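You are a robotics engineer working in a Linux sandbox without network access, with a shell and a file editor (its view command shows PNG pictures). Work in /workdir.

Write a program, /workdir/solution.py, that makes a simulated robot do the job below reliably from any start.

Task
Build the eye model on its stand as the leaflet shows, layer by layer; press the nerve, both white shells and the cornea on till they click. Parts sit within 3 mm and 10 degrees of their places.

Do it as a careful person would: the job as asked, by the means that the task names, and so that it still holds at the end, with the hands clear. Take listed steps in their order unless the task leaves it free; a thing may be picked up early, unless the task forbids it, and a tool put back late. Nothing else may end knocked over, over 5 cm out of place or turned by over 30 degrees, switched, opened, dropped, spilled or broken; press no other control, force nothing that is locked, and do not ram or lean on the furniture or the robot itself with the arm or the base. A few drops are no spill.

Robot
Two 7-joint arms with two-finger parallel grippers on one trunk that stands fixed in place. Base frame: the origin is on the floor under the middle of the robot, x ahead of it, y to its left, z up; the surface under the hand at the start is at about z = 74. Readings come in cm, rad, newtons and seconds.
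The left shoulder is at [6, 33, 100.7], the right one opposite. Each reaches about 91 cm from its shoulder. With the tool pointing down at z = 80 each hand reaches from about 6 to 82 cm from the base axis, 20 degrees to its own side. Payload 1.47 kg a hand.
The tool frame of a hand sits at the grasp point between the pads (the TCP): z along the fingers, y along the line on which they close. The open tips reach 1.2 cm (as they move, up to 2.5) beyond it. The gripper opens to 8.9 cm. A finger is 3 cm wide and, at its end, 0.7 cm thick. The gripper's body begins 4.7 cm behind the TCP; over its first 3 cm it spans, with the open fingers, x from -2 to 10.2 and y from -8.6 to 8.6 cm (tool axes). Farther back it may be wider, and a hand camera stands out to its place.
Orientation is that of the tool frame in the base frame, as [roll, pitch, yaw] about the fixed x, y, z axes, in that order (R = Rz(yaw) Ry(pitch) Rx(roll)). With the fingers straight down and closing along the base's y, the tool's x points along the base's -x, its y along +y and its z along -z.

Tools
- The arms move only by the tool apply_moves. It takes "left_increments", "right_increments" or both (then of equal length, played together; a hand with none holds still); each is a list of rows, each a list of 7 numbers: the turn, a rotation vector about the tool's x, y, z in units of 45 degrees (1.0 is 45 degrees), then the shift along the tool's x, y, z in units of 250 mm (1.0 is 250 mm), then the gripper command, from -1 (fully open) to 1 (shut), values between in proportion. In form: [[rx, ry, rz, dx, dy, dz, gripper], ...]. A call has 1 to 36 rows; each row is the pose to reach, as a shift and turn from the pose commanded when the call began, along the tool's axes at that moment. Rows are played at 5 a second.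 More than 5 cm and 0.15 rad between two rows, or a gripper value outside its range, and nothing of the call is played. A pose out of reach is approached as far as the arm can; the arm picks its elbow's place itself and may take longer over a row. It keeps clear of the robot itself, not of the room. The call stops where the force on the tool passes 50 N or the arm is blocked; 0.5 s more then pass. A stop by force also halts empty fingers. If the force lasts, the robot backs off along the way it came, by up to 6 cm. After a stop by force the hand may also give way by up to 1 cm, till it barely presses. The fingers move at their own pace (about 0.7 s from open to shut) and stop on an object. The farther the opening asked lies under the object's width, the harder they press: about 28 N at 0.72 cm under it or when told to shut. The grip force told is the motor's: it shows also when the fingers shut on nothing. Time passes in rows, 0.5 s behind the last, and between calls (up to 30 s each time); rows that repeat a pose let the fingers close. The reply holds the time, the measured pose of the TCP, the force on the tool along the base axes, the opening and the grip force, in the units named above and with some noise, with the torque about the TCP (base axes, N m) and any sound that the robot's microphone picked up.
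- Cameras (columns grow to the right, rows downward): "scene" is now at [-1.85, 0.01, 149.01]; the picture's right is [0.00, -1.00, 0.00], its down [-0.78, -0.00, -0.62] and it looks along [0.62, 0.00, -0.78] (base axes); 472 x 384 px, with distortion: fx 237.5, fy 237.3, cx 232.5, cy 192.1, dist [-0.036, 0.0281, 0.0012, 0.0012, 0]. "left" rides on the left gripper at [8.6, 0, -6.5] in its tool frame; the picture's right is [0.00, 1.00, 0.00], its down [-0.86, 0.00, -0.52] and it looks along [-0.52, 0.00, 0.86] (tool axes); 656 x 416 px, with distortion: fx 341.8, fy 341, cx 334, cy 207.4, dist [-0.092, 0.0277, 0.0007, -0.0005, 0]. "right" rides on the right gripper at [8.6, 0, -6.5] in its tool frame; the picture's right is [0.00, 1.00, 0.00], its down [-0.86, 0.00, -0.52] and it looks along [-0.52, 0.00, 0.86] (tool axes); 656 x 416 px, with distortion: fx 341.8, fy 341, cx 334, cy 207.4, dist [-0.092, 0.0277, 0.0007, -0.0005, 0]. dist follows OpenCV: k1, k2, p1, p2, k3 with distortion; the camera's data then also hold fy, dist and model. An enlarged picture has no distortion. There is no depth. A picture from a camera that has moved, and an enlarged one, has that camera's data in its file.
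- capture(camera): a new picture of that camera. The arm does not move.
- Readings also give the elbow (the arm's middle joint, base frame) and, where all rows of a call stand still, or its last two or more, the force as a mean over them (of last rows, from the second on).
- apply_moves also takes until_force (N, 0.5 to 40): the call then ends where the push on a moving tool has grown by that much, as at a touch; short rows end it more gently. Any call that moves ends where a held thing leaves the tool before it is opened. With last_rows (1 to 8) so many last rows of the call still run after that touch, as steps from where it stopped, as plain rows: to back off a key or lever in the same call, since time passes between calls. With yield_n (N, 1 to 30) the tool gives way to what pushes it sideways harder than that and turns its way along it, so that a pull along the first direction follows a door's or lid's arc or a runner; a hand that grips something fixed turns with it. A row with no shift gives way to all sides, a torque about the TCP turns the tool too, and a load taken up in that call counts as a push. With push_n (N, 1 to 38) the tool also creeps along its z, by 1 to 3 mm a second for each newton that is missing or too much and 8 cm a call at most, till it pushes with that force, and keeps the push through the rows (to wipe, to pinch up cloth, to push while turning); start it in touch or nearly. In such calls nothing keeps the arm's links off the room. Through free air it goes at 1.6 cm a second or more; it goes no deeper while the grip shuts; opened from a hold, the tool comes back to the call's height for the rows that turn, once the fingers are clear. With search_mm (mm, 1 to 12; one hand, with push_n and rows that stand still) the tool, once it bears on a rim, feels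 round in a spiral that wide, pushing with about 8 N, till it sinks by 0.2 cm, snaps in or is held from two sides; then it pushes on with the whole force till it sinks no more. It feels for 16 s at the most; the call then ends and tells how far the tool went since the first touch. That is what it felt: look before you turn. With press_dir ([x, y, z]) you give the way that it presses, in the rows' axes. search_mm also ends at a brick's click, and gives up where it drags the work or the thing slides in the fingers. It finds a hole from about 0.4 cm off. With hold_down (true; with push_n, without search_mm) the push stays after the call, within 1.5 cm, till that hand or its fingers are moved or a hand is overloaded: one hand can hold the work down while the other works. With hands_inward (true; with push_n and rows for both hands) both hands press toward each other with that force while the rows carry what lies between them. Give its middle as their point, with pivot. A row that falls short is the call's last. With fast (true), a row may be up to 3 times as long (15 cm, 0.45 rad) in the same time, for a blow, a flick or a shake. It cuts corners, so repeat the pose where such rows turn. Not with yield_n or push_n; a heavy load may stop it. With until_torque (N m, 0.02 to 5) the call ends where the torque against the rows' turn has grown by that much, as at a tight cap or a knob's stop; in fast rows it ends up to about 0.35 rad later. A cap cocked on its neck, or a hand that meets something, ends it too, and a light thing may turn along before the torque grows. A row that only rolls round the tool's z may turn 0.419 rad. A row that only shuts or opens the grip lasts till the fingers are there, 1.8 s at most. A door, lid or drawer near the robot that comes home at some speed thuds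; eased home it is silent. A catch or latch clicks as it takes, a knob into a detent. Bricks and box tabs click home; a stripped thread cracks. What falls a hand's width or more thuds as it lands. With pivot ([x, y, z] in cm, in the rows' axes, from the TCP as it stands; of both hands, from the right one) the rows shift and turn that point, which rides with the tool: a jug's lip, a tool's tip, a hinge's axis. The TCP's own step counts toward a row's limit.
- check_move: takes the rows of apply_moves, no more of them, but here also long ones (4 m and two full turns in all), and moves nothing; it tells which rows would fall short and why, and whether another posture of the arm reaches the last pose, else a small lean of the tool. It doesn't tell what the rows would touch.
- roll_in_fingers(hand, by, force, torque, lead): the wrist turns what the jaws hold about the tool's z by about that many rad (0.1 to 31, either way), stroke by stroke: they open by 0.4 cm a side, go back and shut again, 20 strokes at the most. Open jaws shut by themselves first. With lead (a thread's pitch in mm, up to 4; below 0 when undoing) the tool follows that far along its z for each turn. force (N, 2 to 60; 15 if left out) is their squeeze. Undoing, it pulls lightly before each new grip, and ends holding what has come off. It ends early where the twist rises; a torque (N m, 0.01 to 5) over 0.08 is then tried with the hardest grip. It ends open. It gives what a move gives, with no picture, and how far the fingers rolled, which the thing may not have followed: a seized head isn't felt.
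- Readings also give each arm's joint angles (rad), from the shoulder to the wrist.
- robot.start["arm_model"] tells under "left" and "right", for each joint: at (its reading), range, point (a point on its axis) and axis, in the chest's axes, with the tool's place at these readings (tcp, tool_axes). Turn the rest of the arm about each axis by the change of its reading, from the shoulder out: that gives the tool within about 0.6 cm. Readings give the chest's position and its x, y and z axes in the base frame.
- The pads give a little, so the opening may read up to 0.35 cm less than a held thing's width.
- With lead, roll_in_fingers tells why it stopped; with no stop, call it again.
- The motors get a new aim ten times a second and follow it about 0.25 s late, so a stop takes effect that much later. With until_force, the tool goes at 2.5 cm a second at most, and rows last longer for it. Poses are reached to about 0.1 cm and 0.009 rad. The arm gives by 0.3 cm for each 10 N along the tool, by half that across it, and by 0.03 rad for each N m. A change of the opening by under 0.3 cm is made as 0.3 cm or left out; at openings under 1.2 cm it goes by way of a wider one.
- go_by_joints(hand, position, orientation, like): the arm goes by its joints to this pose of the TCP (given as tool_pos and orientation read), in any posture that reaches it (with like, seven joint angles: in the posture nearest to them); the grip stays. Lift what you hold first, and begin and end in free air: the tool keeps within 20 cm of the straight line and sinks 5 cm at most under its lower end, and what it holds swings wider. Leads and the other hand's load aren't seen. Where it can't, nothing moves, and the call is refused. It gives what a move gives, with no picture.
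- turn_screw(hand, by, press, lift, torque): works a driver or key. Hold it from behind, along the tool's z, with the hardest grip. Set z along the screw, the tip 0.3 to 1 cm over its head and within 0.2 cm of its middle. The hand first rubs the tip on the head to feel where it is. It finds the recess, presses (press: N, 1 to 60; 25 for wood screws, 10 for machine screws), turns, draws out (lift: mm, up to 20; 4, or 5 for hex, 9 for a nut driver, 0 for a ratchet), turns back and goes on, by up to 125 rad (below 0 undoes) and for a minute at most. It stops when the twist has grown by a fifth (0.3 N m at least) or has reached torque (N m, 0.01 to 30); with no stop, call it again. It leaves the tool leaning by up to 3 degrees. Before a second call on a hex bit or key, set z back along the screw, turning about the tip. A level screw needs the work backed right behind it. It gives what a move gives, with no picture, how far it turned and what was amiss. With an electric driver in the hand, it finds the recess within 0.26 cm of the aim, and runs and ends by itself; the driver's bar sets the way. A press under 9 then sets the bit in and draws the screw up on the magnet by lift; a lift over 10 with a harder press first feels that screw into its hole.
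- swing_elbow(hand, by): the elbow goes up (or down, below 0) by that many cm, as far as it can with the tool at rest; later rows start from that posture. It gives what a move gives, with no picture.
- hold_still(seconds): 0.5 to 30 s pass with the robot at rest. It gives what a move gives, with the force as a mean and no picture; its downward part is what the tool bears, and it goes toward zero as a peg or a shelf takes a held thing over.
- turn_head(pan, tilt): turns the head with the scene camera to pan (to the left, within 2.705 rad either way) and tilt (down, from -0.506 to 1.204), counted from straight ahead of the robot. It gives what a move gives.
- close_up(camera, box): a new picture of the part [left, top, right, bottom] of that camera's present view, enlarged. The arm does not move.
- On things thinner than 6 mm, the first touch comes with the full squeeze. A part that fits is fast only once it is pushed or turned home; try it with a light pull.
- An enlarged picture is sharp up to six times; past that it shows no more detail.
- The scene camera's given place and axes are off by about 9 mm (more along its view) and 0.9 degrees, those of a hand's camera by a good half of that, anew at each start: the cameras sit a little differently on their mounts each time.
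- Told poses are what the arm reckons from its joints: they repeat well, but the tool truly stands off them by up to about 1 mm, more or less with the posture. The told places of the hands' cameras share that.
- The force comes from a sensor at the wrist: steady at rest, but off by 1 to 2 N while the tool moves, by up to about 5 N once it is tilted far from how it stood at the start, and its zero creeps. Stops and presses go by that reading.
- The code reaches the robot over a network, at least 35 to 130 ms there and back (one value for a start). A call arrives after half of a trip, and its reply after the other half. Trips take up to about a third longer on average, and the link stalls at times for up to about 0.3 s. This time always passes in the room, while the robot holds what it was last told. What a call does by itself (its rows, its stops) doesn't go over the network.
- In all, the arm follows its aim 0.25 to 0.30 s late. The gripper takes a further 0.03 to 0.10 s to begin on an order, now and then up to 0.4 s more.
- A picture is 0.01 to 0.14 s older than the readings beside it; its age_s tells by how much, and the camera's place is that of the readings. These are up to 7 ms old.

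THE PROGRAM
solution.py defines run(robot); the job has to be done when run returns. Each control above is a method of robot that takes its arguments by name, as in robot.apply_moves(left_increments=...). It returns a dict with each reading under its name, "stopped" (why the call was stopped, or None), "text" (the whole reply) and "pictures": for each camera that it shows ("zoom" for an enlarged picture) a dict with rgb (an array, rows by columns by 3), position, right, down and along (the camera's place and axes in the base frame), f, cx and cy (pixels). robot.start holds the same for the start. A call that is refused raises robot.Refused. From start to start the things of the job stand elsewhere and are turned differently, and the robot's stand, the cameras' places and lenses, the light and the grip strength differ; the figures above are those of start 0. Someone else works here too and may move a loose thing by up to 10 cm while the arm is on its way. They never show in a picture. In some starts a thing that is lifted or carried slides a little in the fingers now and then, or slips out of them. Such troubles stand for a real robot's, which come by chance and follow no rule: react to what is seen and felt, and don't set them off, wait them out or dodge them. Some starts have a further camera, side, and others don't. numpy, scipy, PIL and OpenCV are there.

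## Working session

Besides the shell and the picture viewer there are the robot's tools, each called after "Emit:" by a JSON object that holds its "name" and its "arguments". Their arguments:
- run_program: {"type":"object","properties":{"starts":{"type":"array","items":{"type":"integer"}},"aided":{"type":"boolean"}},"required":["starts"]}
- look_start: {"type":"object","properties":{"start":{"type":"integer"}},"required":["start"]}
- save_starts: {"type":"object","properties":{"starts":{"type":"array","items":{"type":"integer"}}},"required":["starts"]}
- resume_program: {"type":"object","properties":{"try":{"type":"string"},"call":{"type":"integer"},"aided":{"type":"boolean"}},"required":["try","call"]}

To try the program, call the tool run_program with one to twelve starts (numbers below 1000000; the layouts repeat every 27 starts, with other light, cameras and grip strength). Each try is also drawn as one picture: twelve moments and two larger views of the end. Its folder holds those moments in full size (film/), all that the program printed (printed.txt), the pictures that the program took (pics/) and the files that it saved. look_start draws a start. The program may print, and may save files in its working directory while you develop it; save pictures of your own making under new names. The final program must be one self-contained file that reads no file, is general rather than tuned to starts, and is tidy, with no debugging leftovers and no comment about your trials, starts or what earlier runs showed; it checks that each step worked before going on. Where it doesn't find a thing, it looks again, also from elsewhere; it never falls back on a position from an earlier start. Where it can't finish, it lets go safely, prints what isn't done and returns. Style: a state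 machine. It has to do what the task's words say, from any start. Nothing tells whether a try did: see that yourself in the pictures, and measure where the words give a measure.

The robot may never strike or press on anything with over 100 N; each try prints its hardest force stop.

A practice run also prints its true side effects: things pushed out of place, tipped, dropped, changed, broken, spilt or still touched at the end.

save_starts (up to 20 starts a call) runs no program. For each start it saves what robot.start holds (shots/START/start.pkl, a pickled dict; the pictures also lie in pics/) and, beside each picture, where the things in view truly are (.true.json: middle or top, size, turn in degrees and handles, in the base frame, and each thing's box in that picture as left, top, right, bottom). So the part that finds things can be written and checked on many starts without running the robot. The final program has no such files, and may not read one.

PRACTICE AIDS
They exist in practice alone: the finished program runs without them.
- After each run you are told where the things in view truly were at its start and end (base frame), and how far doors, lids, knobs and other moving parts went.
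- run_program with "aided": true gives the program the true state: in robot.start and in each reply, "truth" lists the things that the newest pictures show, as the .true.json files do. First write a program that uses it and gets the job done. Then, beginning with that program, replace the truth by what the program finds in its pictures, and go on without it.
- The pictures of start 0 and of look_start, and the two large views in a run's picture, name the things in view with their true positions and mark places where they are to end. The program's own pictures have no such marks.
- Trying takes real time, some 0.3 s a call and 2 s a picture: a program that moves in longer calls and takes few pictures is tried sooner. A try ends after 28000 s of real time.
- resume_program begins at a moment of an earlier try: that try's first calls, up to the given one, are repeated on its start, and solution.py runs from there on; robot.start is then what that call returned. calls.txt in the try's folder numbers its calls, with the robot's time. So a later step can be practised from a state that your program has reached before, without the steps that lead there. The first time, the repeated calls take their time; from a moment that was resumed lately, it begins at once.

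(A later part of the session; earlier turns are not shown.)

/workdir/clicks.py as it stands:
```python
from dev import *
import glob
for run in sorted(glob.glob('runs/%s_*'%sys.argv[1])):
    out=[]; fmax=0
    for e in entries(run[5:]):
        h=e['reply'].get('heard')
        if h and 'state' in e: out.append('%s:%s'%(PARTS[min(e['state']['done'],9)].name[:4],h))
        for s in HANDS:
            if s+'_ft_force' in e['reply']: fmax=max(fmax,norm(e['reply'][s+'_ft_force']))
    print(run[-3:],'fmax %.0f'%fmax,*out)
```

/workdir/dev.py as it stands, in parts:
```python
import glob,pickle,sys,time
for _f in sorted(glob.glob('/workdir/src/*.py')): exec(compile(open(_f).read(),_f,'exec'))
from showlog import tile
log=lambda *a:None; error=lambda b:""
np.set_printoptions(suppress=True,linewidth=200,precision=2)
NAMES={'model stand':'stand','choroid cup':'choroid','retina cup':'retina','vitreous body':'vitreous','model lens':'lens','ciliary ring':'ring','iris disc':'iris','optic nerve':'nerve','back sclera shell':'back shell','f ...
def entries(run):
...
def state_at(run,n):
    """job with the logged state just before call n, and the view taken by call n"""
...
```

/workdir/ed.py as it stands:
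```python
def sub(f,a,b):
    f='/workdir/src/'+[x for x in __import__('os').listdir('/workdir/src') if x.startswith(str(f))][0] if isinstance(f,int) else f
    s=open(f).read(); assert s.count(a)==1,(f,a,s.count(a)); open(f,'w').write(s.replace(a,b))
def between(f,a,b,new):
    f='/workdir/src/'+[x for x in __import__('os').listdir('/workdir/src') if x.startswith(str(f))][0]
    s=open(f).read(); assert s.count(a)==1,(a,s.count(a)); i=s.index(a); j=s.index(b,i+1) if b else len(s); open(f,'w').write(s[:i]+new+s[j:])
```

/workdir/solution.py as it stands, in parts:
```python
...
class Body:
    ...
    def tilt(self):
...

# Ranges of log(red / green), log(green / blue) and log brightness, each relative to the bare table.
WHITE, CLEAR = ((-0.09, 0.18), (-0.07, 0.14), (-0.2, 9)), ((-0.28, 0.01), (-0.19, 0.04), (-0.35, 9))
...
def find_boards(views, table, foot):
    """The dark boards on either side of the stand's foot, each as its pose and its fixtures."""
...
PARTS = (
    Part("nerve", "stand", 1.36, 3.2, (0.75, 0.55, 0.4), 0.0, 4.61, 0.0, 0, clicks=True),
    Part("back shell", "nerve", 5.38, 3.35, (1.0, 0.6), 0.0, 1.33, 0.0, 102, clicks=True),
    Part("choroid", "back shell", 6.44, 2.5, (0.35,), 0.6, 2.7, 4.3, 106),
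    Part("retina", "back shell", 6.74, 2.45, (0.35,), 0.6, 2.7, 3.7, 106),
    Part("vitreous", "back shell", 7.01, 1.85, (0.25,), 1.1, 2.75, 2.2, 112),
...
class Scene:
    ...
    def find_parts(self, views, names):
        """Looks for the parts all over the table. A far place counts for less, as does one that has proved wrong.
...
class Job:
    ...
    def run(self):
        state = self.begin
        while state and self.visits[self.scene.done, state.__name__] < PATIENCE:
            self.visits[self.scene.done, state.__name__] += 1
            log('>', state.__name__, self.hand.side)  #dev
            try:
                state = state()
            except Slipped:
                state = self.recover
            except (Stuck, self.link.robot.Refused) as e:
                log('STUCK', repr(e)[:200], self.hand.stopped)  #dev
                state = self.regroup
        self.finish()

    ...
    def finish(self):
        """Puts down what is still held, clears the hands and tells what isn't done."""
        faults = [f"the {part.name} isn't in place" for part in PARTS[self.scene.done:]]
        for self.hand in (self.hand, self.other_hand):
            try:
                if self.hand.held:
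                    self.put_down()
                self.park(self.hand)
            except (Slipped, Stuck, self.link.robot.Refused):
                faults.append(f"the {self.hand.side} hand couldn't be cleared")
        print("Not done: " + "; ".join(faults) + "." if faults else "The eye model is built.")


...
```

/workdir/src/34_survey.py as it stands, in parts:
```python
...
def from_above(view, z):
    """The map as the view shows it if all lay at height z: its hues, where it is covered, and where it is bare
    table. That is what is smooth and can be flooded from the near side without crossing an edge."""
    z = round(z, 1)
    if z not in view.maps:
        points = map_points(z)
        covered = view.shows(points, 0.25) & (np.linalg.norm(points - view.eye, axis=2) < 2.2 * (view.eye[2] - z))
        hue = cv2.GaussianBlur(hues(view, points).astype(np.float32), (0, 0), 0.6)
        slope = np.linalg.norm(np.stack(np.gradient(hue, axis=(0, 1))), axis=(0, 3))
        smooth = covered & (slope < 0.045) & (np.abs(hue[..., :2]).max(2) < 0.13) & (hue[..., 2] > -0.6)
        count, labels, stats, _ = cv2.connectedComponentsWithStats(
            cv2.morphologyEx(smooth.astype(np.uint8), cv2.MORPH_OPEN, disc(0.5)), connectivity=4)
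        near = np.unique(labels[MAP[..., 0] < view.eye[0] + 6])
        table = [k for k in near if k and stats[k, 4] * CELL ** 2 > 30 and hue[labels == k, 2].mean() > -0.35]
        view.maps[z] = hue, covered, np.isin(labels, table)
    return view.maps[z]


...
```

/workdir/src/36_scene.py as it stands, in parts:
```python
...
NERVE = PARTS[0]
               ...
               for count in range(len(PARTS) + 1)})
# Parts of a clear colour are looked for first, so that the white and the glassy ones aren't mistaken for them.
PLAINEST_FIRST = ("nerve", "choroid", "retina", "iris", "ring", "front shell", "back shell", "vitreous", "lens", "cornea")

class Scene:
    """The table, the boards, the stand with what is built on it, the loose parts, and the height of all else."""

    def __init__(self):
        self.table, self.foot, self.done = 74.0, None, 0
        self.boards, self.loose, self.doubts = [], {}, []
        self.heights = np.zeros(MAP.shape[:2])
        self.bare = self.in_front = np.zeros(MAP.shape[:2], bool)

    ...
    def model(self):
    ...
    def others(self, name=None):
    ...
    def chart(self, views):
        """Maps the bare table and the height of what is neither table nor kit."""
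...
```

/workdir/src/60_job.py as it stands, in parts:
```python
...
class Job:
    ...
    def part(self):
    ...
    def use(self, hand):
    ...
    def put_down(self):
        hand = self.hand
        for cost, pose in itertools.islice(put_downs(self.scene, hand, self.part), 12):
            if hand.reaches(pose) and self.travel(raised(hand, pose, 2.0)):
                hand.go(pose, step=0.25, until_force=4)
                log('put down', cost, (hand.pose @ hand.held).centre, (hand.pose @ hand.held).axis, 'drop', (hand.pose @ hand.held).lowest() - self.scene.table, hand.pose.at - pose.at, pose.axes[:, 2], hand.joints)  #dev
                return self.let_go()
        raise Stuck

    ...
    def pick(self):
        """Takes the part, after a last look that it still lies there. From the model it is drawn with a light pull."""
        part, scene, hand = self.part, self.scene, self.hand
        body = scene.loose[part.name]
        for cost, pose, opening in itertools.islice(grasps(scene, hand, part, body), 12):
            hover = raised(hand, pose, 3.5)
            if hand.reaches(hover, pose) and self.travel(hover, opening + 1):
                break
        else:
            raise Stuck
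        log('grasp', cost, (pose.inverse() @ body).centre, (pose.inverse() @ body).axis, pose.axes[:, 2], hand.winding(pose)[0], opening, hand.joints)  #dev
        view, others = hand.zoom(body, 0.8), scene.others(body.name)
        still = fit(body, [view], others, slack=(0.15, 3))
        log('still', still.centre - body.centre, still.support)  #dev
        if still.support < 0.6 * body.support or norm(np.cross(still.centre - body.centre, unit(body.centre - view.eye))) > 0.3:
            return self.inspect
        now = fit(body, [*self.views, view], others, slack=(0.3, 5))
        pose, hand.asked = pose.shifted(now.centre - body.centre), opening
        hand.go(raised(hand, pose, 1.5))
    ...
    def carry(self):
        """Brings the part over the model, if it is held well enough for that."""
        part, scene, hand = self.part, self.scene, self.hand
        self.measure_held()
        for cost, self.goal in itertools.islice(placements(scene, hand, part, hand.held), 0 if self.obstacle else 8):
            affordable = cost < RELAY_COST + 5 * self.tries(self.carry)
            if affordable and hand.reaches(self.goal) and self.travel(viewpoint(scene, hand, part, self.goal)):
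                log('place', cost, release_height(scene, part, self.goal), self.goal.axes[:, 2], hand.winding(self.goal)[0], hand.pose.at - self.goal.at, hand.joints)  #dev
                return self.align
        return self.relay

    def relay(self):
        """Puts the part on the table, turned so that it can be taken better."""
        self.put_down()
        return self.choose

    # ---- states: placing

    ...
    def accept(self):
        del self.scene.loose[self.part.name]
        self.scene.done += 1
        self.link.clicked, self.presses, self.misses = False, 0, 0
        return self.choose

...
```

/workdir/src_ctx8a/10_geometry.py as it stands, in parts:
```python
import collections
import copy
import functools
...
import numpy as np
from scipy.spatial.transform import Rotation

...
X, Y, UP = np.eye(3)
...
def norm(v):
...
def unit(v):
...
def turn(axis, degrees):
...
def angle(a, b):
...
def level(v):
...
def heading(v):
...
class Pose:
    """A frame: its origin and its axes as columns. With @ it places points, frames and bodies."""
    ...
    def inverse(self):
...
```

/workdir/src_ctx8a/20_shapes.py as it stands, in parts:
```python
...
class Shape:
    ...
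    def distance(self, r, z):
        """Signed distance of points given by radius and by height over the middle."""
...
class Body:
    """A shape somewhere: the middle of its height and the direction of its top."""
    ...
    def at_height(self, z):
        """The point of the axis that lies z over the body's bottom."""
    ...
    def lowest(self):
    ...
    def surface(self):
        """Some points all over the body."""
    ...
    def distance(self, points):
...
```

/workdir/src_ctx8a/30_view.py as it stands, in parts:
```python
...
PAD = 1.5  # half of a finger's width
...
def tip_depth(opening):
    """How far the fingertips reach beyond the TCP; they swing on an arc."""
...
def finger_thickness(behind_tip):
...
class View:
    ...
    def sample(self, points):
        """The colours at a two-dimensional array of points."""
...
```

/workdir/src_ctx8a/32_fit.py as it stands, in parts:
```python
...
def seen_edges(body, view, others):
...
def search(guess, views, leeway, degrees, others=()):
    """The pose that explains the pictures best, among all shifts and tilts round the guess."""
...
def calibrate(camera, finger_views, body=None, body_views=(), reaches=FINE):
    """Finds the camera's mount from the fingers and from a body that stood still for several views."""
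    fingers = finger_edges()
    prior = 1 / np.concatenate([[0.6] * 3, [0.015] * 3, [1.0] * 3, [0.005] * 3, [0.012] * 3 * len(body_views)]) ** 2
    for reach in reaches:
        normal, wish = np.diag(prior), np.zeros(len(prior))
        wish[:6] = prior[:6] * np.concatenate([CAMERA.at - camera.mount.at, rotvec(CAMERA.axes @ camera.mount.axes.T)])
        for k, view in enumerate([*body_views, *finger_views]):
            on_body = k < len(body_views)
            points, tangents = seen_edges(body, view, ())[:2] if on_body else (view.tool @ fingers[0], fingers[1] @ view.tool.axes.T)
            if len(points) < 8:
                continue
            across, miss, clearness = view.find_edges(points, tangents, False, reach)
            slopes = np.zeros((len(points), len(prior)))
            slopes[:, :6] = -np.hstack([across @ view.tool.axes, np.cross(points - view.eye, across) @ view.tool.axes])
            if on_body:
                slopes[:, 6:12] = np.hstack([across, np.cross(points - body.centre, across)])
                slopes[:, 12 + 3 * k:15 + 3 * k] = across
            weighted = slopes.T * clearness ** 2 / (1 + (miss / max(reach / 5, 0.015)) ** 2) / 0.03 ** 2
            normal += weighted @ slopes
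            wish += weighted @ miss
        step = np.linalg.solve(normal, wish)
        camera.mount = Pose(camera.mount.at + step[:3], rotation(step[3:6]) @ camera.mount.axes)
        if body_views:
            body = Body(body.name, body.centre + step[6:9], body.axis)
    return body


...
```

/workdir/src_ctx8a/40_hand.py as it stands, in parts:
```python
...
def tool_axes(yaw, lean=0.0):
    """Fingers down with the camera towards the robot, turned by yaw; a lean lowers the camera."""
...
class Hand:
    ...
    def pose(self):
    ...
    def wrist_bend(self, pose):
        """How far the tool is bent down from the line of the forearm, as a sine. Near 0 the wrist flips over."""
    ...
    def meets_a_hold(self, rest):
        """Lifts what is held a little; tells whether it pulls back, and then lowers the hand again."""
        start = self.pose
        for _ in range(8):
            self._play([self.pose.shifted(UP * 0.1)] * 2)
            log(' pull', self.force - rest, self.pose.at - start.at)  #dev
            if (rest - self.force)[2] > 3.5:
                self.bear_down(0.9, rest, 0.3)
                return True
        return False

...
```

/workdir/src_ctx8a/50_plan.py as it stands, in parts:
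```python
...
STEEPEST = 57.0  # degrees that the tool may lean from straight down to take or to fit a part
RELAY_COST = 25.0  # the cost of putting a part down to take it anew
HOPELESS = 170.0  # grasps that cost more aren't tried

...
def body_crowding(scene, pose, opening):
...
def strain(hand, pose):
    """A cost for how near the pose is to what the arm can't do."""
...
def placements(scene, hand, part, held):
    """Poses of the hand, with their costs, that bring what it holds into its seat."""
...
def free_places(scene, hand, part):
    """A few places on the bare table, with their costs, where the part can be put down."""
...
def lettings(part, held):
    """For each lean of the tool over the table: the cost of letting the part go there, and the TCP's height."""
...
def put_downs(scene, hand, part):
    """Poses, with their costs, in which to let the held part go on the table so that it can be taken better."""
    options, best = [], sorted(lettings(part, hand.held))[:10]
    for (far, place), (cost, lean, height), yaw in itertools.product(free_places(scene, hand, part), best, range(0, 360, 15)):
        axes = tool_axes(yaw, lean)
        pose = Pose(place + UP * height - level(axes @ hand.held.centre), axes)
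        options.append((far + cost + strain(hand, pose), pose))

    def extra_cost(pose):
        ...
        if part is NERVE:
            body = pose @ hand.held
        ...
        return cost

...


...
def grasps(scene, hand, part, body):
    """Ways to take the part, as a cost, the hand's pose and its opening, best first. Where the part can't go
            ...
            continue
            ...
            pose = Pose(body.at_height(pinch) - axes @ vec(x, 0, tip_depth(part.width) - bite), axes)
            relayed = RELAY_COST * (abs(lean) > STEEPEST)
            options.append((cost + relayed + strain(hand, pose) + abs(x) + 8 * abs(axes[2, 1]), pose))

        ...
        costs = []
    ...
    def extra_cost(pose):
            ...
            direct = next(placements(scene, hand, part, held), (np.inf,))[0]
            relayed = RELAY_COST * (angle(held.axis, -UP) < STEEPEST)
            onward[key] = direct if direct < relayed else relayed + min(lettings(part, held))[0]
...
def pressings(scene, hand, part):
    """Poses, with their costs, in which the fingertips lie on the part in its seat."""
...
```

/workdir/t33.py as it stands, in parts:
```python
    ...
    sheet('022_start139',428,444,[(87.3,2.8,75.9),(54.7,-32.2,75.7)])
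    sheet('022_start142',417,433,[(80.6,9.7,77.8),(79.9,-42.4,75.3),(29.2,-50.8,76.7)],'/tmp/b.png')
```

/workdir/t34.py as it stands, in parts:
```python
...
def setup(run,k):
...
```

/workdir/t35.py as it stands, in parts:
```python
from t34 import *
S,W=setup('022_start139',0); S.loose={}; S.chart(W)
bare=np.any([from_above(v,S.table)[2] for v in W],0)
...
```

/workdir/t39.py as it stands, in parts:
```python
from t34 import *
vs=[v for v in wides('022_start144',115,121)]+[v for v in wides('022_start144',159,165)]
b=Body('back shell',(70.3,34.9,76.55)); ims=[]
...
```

```bash
cd /workdir && cat > t40.py <<'E'
from t34 import *
import dev
run='022_start141'
S0,W=setup(run,0)
job,v=state_at(run,88); S=job.scene; S.chart(W); hand=job.hand; part=NERVE
for at in ((44.7,1.5),(50,1.5)):
  for hd in (-30,-15,0,15,30,45):
    body=Body('nerve',(*at,74.75),turn(UP,hd)@X); S.loose['nerve']=body
    ng=Pose(body.at_height(part.pinch) + UP * 2.5, tool_axes(heading(body.axis), -50))
    est=(strain(hand,ng),body_crowding(S,ng,part.width))
    d=next(((c,p) for c,p,o in grasps(S,hand,part,body) if angle((p.inverse()@body).axis,-UP)<STEEPEST),None)
    if d: c,p=d; print(at,hd,'est %.1f %.1f'%est,'direct %.1f'%c,'lean %.0f'%angle(p.axes[:,2],-UP),'strain %.1f'%strain(hand,p),'body %.1f'%body_crowding(S,p,3.0),'bend %.2f'%hand.wrist_bend(p),'place %.1f'%next(placements(S,hand,part,p.inverse()@body))[0],'h %.1f'%(p.at[2]-74))
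    else: print(at,hd,est,None)
print([(b.name,b.centre) for b in S.loose.values()])
E
python t40.py
```

```text
(44.7, 1.5) -30 est inf 0.0 direct 25.9 lean 35 strain 5.6 body 7.2 bend 1.00 place 6.6 h 3.1
(44.7, 1.5) -15 est 9.0 7.4 direct 26.2 lean 35 strain 5.9 body 7.2 bend 0.98 place 6.6 h 3.1
(44.7, 1.5) 0 est 4.3 10.8 direct 29.2 lean 35 strain 6.1 body 10.0 bend 0.94 place 6.6 h 3.1
(44.7, 1.5) 15 est 4.1 3.4 direct 25.2 lean 45 strain 3.7 body 4.3 bend 0.89 place 9.7 h 3.0
(44.7, 1.5) 30 est 4.1 0.0 direct 21.7 lean 45 strain 3.7 body 0.8 bend 0.79 place 9.7 h 3.0
(44.7, 1.5) 45 est 4.4 0.0 direct 21.8 lean 45 strain 4.0 body 0.6 bend 0.65 place 9.7 h 3.0
(50, 1.5) -30 (inf, 0) NoneTraceback (most recent call last):
  File "/workdir/t40.py", line 12, in <module>
    if d: c,p=d; print(at,hd,'est %.1f %.1f'%est,'direct %.1f'%c,'lean %.0f'%angle(p.axes[:,2],-UP),'strain %.1f'%strain(hand,p),'body %.1f'%body_crowding(S,p,3.0),'bend %.2f'%hand.wrist_bend(p),'place %.1f'%next(placements(S,hand,part,p.inverse()@body))[0],'h %.1f'%(p.at[2]-74))
                                                                                                                                                                                                                ~~~~^^^^^^^^^^^^^^^^^^^^^^^^^^^^^^^^^^^^^^^^^^
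StopIteration
```

```bash
cd /workdir && grep -n RELAY_COST src/*.py && python - <<'E'
from ed import *
sub(50,"RELAY_COST = 25.0  # the cost of putting a part down to take it anew\n","")
sub(36,"class Scene:","class Scene:")
sub(36,'''# Parts of a clear colour are looked for first''','''RELAY_COST = 25.0  # the cost of putting a part down to take it anew; it grows each time that is done
# Parts of a clear colour are looked for first''')
sub(36,"self.table, self.foot, self.done = 74.0, None, 0","self.table, self.foot, self.done, self.relay_cost = 74.0, None, 0, RELAY_COST")
sub(50,"relayed = RELAY_COST * (abs(lean) > STEEPEST)","relayed = scene.relay_cost * (abs(lean) > STEEPEST)")
sub(50,"relayed = RELAY_COST * (angle(held.axis, -UP) < STEEPEST)","relayed = scene.relay_cost * (angle(held.axis, -UP) < STEEPEST)")
sub(60,"affordable = cost < RELAY_COST + 5","affordable = cost < scene.relay_cost + 5")
sub(60,'''        self.put_down()
        return self.choose
''','''        self.put_down()
        self.scene.relay_cost += 0 if self.obstacle else 8
        return self.choose
''')
sub(60,"        self.scene.done += 1\n","        self.scene.done, self.scene.relay_cost = self.scene.done + 1, RELAY_COST\n")
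E
grep -v -E ' bear| pull|found' runs/022_start140/dev.txt | sed -n '/chosen choroid/,/chosen retina/p' | grep -v ' > ' | cut -c1-200 | head -50
```

```text
src/50_plan.py:4:RELAY_COST = 25.0  # the cost of putting a part down to take it anew
src/50_plan.py:206:            relayed = RELAY_COST * (abs(lean) > STEEPEST)
src/50_plan.py:225:            relayed = RELAY_COST * (angle(held.axis, -UP) < STEEPEST)
src/50_plan.py:243:    if cost < 2 * RELAY_COST or not near:
src/50_plan.py:247:    return min(near, key=gap) if grasp_cost(cleared, hand, part) < cost - RELAY_COST else None
src/60_job.py:288:            affordable = cost < RELAY_COST + 5 * self.tries(self.carry)
200 #163 chosen choroid 12.39
214 #169 inspect choroid [0.15 -0.42 0.90] 0.89 0.85 at [66.2 16.7 75.8] t26 err [-0.02 -0.10 0.14] tilt 27
219 #172 grasp 8.19 [-0.10 -0.00 3.02] [0.09 -0.00 -1.00] [-0.12 0.34 -0.93] 132.19 6.60 [0.51 0.95 -0.23 1.05 -0.11 1.40 -0.84]
219 #173 still [0.04 -0.03 0.01] 0.95
226 #176 shut [0.00 0.04 0.06] 5.13 27.00 [0.00 -0.20 0.00]
227 #178 held [-0.03 0.02 3.09] [0.09 -0.01 -1.00] along 0.01 0.83 0.83 5.13
230 #181 SLIPPED [60.92 13.79 81.02] 4.16
247 #198 model [61.21 31.05 75.34] 0.13
247 #198 model [48.01 6.87 78.43] 0.75
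247 #198 boards [56.70 26.21 74.83 0.15] [56.09 -10.71 74.83 1.35]
247 #198 chosen choroid 3.07
266 #204 inspect choroid [-0.00 0.01 1.00] 0.87 0.87 at [63.1 15.6 75.5] t0 err [0.01 -0.06 0.06] tilt 0
270 #207 grasp 2.62 [-0.00 -0.00 3.02] [-0.00 0.00 -1.00] [0.00 -0.01 -1.00] 46.78 6.60 [0.24 0.58 0.06 1.68 -0.03 0.88 -2.31]
270 #208 still [0.00 0.02 -0.02] 0.91
276 #211 shut [0.05 -0.03 0.00] 5.19 27.00 [0.10 0.10 -0.10]
277 #212 SLIPPED [62.98 15.76 77.96] 4.49
292 #230 model [61.07 30.90 75.81] 0.14
292 #230 model [48.03 6.88 78.46] 0.80
292 #230 boards [56.73 26.19 74.83 0.06] [56.02 -10.74 74.83 1.40]
292 #230 chosen choroid 13.44
314 #236 inspect choroid [-0.00 0.01 1.00] 0.89 0.88 at [63.2 15.0 75.5] t0 err [-0.01 -0.10 0.07] tilt 0
317 #239 grasp 2.63 [0.00 0.00 3.02] [-0.00 0.00 -1.00] [0.00 -0.01 -1.00] 47.33 6.60 [0.18 0.59 0.14 1.66 -0.10 0.89 -2.26]
317 #240 still [-0.06 0.00 0.02] 0.91
323 #243 shut [-0.04 -0.09 0.06] 5.19 27.20 [0.10 0.10 0.10]
324 #245 held [-0.08 0.02 3.08] [0.01 0.00 -1.00] along -0.01 0.75 0.75 5.19
327 #248 place 2.03 0.24 [-0.01 -0.00 -1.00] 41.81 [0.01 0.05 3.64] [0.24 0.19 0.33 2.06 -0.07 0.91 -2.37]
327 #249 held [-0.07 0.01 3.07] [0.01 -0.01 -1.00] along -0.01 0.79 0.79 5.19
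327 #250 track [-0.06 0.01 -0.08] 0.72
327 #251 guide back shell [0.04 0.05 0.00] [-0.01 0.03 0.09] 0.85
329 #253 held [-0.06 0.01 3.06] [0.00 -0.01 -1.00] along -0.03 0.79 0.79 5.19
333 #256 lowered [0.00 -0.02 0.02] [0.00 0.20 -0.20] False
333 #256 seated [0.00 -0.02 0.02] 0.02 False
340 #266 track [-0.01 0.02 0.06] 0.69
340 #266 verify choroid [-0.04 0.00 0.25] 0.87 0.68 0.68 at [47.9 6.9 82.1] t1 err [-0.07 -0.13 0.30] tilt 0
344 #269 track [0.01 0.02 -0.02] 0.75
348 #271 touch [0.05 -0.03 0.05] [0.00 0.00 -1.00]
353 #275 pressed [-0.04 0.06 0.10] False
358 #284 track [0.01 0.02 0.00] 0.68
358 #284 verify choroid [0.01 0.10 0.10] 0.23 0.88 0.88 at [48.0 7.0 81.9] t0 err [0.08 -0.12 0.13] tilt 0
364 #286 chosen retina 3.45
```

```bash
cd /workdir && cat > t41.py <<'E'
from t34 import *
import dev
for run,k,name in (('022_start139',1,'cornea'),('022_start139',2,'cornea'),('022_start139',3,'cornea'),('022_start142',1,'front shell'),('022_start142',2,'front shell'),('022_start142',3,'front shell'),('022_start144',1,'back shell'),('022_start144',2,'back shell')):
    S,W=setup(run,k); S.boards,S.loose=find_boards(W,S.table,S.foot),{}; S.chart(W); S.done=[p.name for p in PARTS].index(name)
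    L=[]; dev.log=lambda *a:L.append(a); S.find_parts(W,[p.name for p in PARTS[S.done:]])
    print(run,k,len(W),[(l[1],round(l[2],2)) for l in L if l[1]==name],name in S.loose and (S.loose[name].centre,round(S.loose[name].tilt())))
E
python t41.py
cat > mkfinal.py <<'E'
"""Builds the clean solution.py from src/."""
import glob, re, ast, sys
text = "".join(open(f).read() for f in sorted(glob.glob("/workdir/src/*.py")))
text = "".join(l for l in text.splitlines(True) if not l.rstrip().endswith("#dev"))
text = text.replace("Refused) as e:", "Refused):")
text = re.sub(r"\n{4,}", "\n\n\n", text).rstrip() + "\n"
ast.parse(text)
assert "log(" not in text.replace("np.log(", "").replace("log(red", "").replace("log(green", "")
open(sys.argv[1] if len(sys.argv) > 1 else "/workdir/solution.py", "w").write(text)
print(len(text.splitlines()), "lines")
E
python mkfinal.py /tmp/final.py; python -m pyflakes /tmp/final.py 2>&1 | head; awk 'length>130' /tmp/final.py | wc -l;  awk 'length>140' /tmp/final.py | wc -l
```

```text
022_start139 1 4 [('cornea', np.float64(0.52))] (array([ 54.66, -32.21,  75.51]), 10)
022_start139 2 4 [('cornea', np.float64(0.48))] (array([ 54.57, -32.15,  75.71]), 9)
022_start139 3 8 [('cornea', np.float64(0.46))] (array([ 54.58, -32.21,  75.69]), 13)
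022_start142 1 4 [('front shell', np.float64(0.25))] (array([80.56,  9.75, 77.77]), 50)
022_start142 2 4 [('front shell', np.float64(0.45))] (array([ 29.21, -50.78,  76.65]), 67)
022_start142 3 8 [('front shell', np.float64(0.63))] (array([ 80.49, -42.85,  75.05]), 1)
022_start144 1 4 [('back shell', np.float64(0.51))] (array([71.19, 35.06, 75.91]), 13)
022_start144 2 4 [('back shell', np.float64(0.74))] (array([70.38, 34.89, 76.52]), 2)
1882 lines
python3.13: No module named pyflakes
7
1
```

```bash
cd /workdir && cat > unused.py <<'E'
import ast,sys,collections
src=open(sys.argv[1]).read(); t=ast.parse(src)
for f in ast.walk(t):
    if isinstance(f,ast.FunctionDef):
        st={n.id for n in ast.walk(f) if isinstance(n,ast.Name) and isinstance(n.ctx,ast.Store)}|{a.arg for a in f.args.args}
        ld={n.id for n in ast.walk(f) if isinstance(n,ast.Name) and isinstance(n.ctx,ast.Load)}
        u=st-ld-{'_','self'}
        if u: print('unused in',f.name,u)
loads=collections.Counter([n.id for n in ast.walk(t) if isinstance(n,ast.Name) and isinstance(n.ctx,ast.Load)]+[n.attr for n in ast.walk(t) if isinstance(n,ast.Attribute) and isinstance(n.ctx,ast.Load)])
for n in ast.walk(t):
    if isinstance(n,(ast.FunctionDef,ast.ClassDef)) and not loads[n.name] and not n.name.startswith('__'): print('never used',n.name)
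    if isinstance(n,ast.Attribute) and isinstance(n.ctx,ast.Store) and not loads[n.attr]: print('attr never read',n.attr)
for n in t.body:
    if isinstance(n,ast.Assign):
        for m in ast.walk(n.targets[0]):
            if isinstance(m,ast.Name) and not loads[m.id]: print('const unused',m.id)
    if isinstance(n,ast.Import):
        for a in n.names:
            if not loads[a.asname or a.name]: print('import unused',a.name)
import builtins
defined={n.id for n in ast.walk(t) if isinstance(n,ast.Name) and isinstance(n.ctx,ast.Store)}|{n.name for n in ast.walk(t) if isinstance(n,(ast.FunctionDef,ast.ClassDef))}|{a.arg for a in ast.walk(t) if isinstance(a,ast.arg)}|{a.asname or a.name for a in ast.walk(t) if isinstance(a,ast.alias)}|set(dir(builtins))
print('undefined',{n.id for n in ast.walk(t) if isinstance(n,ast.Name)}-defined)
E
python unused.py /tmp/final.py; awk 'length>125 {print FILENAME":"FNR": "length}' src/*.py | while read a b; do f=${a%%:*}; n=$(echo $a | cut -d: -f2); sed -n ${n}p $f | grep -v '#dev' | sed "s|^ *|$f:$n($b) |" ; done
```

```text
unused in from_above {'count'}
unused in meets_a_hold {'start'}
unused in put_down {'cost'}
unused in pick {'cost'}
undefined set()
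src/32_fit.py:92(127) self.windows = np.lib.stride_tricks.sliding_window_view(maps.astype(np.float32), (2 * self.span + 1,) * 2, axis=(1, 2))
src/32_fit.py:205(133) points, tangents = seen_edges(body, view, ())[:2] if on_body else (view.tool @ fingers[0], fingers[1] @ view.tool.axes.T)
src/32_fit.py:234(130) rise = np.log(view.sample(view.tool @ (spots + across[::4])) / view.sample(view.tool @ (spots - across[::4]))).mean(2)
src/34_survey.py:143(129) scores.append(cv2.filter2D(dark, -1, (band / np.abs(band).sum() + 0.4 * (out < 0) / (out < 0).sum()).astype(np.float32)))
src/36_scene.py:128(127) outside = np.clip(1.8 + body.lowest() - self.table, 0, 1) * (self.model().distance(body.surface()) > -0.45).mean() ** 3
src/36_scene.py:129(127) return body.support * min(max(shown) / 0.8, 1) * min(2 * np.mean(shares or [0]), 1) * (1 - body.tilt() / 600) * outside
src/36_scene.py:139(141) pegs = [Body("lens", pose @ vec(x, y, 0)) for pose, fixtures in self.boards for x, y, radius, _, _ in fixtures if 0.7 < radius < 1.2]
src/36_scene.py:151(131) taken = away > 1 and any(norm(level(other.centre - body.centre)) < 0.8 * max(other.shape.radius, body.shape.radius)
src/50_plan.py:11(136) finger = np.column_stack([x * (PAD + margin), opening / 2 + out * (finger_thickness(behind) + margin), tip_depth(opening) - behind])
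src/50_plan.py:19(130) for low, high in (((-2, -span, -11), (2, span, -4.7)), ((2, -3, -10), (10.2, 3, -4.7)), ((-4.4, -4.4, -30), (4.4, 4.4, -11))):
src/50_plan.py:46(130) return (2 * max(3 - spare, 0) + 100 * max(0.35 - hand.wrist_bend(pose), 0) + 0.02 * abs(wound - 45) + 0.2 * max(25 - wound, 0)
src/50_plan.py:167(126) for (far, place), (cost, lean, height), yaw in itertools.product(free_places(scene, hand, part), best, range(0, 360, 15)):
src/50_plan.py:173(139) cost = crowding(scene.room(pose @ finger_points(round(part.width + 0.6, 1))) + 0.1, 0) + body_crowding(scene, pose, part.width) / 4
src/60_job.py:45(133) """The cost and the hand to take the part with: the nearer, unless the other has it much easier or this one keeps failing."""
src/60_job.py:157(136) hand.held = hand.pose.inverse() @ Body(found.name, found.centre - ray * (along - np.clip(along, -trusted, trusted)), found.axis)
src/60_job.py:237(130) mistaken = body.name == "back shell" and search(Body("front shell", body.centre), self.views, 1.5, 180).merit > body.merit
src/60_job.py:260(128) if still.support < 0.6 * body.support or norm(np.cross(still.centre - body.centre, unit(body.centre - view.eye))) > 0.3:
src/60_job.py:394(130) self.use(min(self.hands, key=lambda hand: next(pressings(scene, hand, part), (np.inf,))[0] + 6 * (hand is not self.hand)))
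```

```bash
cd /workdir && python - <<'E'
from ed import *
sub(10,"import collections\n",'''"""Builds the eye model on its stand.

The hand cameras find the stand and the parts by fitting their known shapes to the edges in the pictures.
A state machine (Job) then takes the parts in the leaflet's order. It measures each one from close by, picks it up,
measures it again in the fingers, lowers it into its seat, presses it till it clicks if it is one that does,
and looks at how it sits before it turns to the next.
"""

import collections
''')
sub(34,"count, labels, stats, _ = cv2","_, labels, stats, _ = cv2")
sub(40,'''        start = self.pose
        for _ in range(8):''','''        for _ in range(8):''')
sub(40,"self.force - rest, self.pose.at - start.at)  #dev","self.force - rest, self.pose.at)  #dev")
sub(60,"for cost, pose in itertools.islice(put_downs","for _, pose in itertools.islice(put_downs")
sub(60,"log('put down', cost,","log('put down', _,")
sub(60,"for cost, pose, opening in itertools.islice(grasps","for _, pose, opening in itertools.islice(grasps")
sub(60,"log('grasp', cost,","log('grasp', _,")
sub(32,"        self.windows = np.lib.stride_tricks.sliding_window_view(maps.astype(np.float32), (2 * self.span + 1,) * 2, axis=(1, 2))",
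"        self.windows = sliding_window_view(maps.astype(np.float32), (2 * self.span + 1,) * 2, axis=(1, 2))")
sub(10,"from scipy.spatial","from numpy.lib.stride_tricks import sliding_window_view\nfrom scipy.spatial")
sub(32,"            points, tangents = seen_edges(body, view, ())[:2] if on_body else (view.tool @ fingers[0], fingers[1] @ view.tool.axes.T)\n",
"""            if on_body:
                points, tangents, _ = seen_edges(body, view, ())
            else:
                points, tangents = view.tool @ fingers[0], fingers[1] @ view.tool.axes.T
""")
sub(32,"""            rise = np.log(view.sample(view.tool @ (spots + across[::4])) / view.sample(view.tool @ (spots - across[::4]))).mean(2)
            score = score + np.tanh(2 * np.abs(rise)).sum(1)
""","""            one, other = (view.sample(view.tool @ (spots + side * across[::4])) for side in (1, -1))
            score = score + np.tanh(2 * np.abs(np.log(one / other).mean(2))).sum(1)
""")
sub(34,"""        scores.append(cv2.filter2D(dark, -1, (band / np.abs(band).sum() + 0.4 * (out < 0) / (out < 0).sum()).astype(np.float32)))
""","""        pattern = band / np.abs(band).sum() + 0.4 * (out < 0) / (out < 0).sum()
        scores.append(cv2.filter2D(dark, -1, pattern.astype(np.float32)))
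""")
sub(36,"""        outside = np.clip(1.8 + body.lowest() - self.table, 0, 1) * (self.model().distance(body.surface()) > -0.45).mean() ** 3
        return body.support * min(max(shown) / 0.8, 1) * min(2 * np.mean(shares or [0]), 1) * (1 - body.tilt() / 600) * outside
""","""        looks = body.support * min(max(shown) / 0.8, 1) * min(2 * np.mean(shares or [0]), 1)
        off_model = (self.model().distance(body.surface()) > -0.45).mean() ** 3
        return looks * (1 - body.tilt() / 600) * np.clip(1.8 + body.lowest() - self.table, 0, 1) * off_model
""")
sub(36,"for pose, fixtures in self.boards for x, y, radius, _, _ in fixtures if 0.7 < radius < 1.2]","for pose, fixtures in self.boards\n                for x, y, radius, _, _ in fixtures if 0.7 < radius < 1.2]")
sub(36,"""                taken = away > 1 and any(norm(level(other.centre - body.centre)) < 0.8 * max(other.shape.radius, body.shape.radius)
                                         for other in self.others("stand") if other.name != name)
""","""                taken = away > 1 and any(
                    norm(level(other.centre - body.centre)) < 0.8 * max(other.shape.radius, body.shape.radius)
                    for other in self.others("stand") if other.name != name)
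""")
sub(50,"    finger = np.column_stack([x * (PAD + margin), opening / 2 + out * (finger_thickness(behind) + margin), tip_depth(opening) - behind])\n",
"    y = opening / 2 + out * (finger_thickness(behind) + margin)\n    finger = np.column_stack([x * (PAD + margin), y, tip_depth(opening) - behind])\n")
sub(50,"    for low, high in (((-2, -span, -11), (2, span, -4.7)), ((2, -3, -10), (10.2, 3, -4.7)), ((-4.4, -4.4, -30), (4.4, 4.4, -11))):\n",
"    boxes = ((-2, -span, -11), (2, span, -4.7)), ((2, -3, -10), (10.2, 3, -4.7)), ((-4.4, -4.4, -30), (4.4, 4.4, -11))\n    for low, high in boxes:\n")
sub(50,"""0) + 0.02 * abs(wound - 45) + 0.2 * max(25 - wound, 0)
            + 0.08""","""0)
            + 0.02 * abs(wound - 45) + 0.2 * max(25 - wound, 0) + 0.08""")
sub(50,"""    options, best = [], sorted(lettings(part, hand.held))[:10]
    for (far, place), (cost, lean, height), yaw in itertools.product(free_places(scene, hand, part), best, range(0, 360, 15)):
""","""    options, places, best = [], free_places(scene, hand, part), sorted(lettings(part, hand.held))[:10]
    for (far, place), (cost, lean, height), yaw in itertools.product(places, best, range(0, 360, 15)):
""")
sub(50,"0.6, 1))) + 0.1, 0) + body_crowding(scene, pose, part.width) / 4\n","0.6, 1))) + 0.1, 0)\n        cost += body_crowding(scene, pose, part.width) / 4\n")
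sub(60,'''"""The cost and the hand to take the part with: the nearer, unless the other has it much easier or this one keeps failing."""''',
'''"""The cost and the hand to take the part with: the nearer, unless it keeps failing or has it much harder."""''')
sub(60,"        hand.held = hand.pose.inverse() @ Body(found.name, found.centre - ray * (along - np.clip(along, -trusted, trusted)), found.axis)\n",
"        centre = found.centre - ray * (along - np.clip(along, -trusted, trusted))\n        hand.held = hand.pose.inverse() @ Body(found.name, centre, found.axis)\n")
sub(60,'''        mistaken = body.name == "back shell" and search(Body("front shell", body.centre), self.views, 1.5, 180).merit > body.merit
''','''        twin = Body("front shell", body.centre)
        mistaken = body.name == "back shell" and search(twin, self.views, 1.5, 180).merit > body.merit
''')
sub(60,"        if still.support < 0.6 * body.support or norm(np.cross(still.centre - body.centre, unit(body.centre - view.eye))) > 0.3:\n",
"        aside = norm(np.cross(still.centre - body.centre, unit(body.centre - view.eye)))\n        if still.support < 0.6 * body.support or aside > 0.3:\n")
sub(60,"        self.use(min(self.hands, key=lambda hand: next(pressings(scene, hand, part), (np.inf,))[0] + 6 * (hand is not self.hand)))\n",
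"        costs = {hand: next(pressings(scene, hand, part), (np.inf,))[0] + 6 * (hand is not self.hand) for hand in self.hands}\n        self.use(min(costs, key=costs.get))\n")
E
python mkfinal.py /tmp/final.py; python unused.py /tmp/final.py; awk 'length>125' /tmp/final.py; sed -n 1,25p /tmp/final.py; python t37.py 0 b | head -3; rm -rf src_ctx8b; cp -r src src_ctx8b; ./build.sh src/*.py exp/logger.py exp/devrun.py
```

```text
1904 lines
undefined set()
"""Builds the eye model on its stand.

The hand cameras find the stand and the parts by fitting their known shapes to the edges in the pictures.
A state machine (Job) then takes the parts in the leaflet's order. It measures each one from close by, picks it up,
measures it again in the fingers, lowers it into its seat, presses it till it clicks if it is one that does,
and looks at how it sits before it turns to the next.
"""

import collections
import copy
import functools
import heapq
import itertools

import cv2
import numpy as np
from numpy.lib.stride_tricks import sliding_window_view
from scipy.spatial.transform import Rotation

# ---------------------------------------------------------------- geometry (cm, base frame)

X, Y, UP = np.eye(3)
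HANDS = ("left", "right")


011_start27 B 0.3 B 0.3
011_start29 B 0.3 B 0.4
011_start33 B 0.1 B 0.2
1974 solution.py
```

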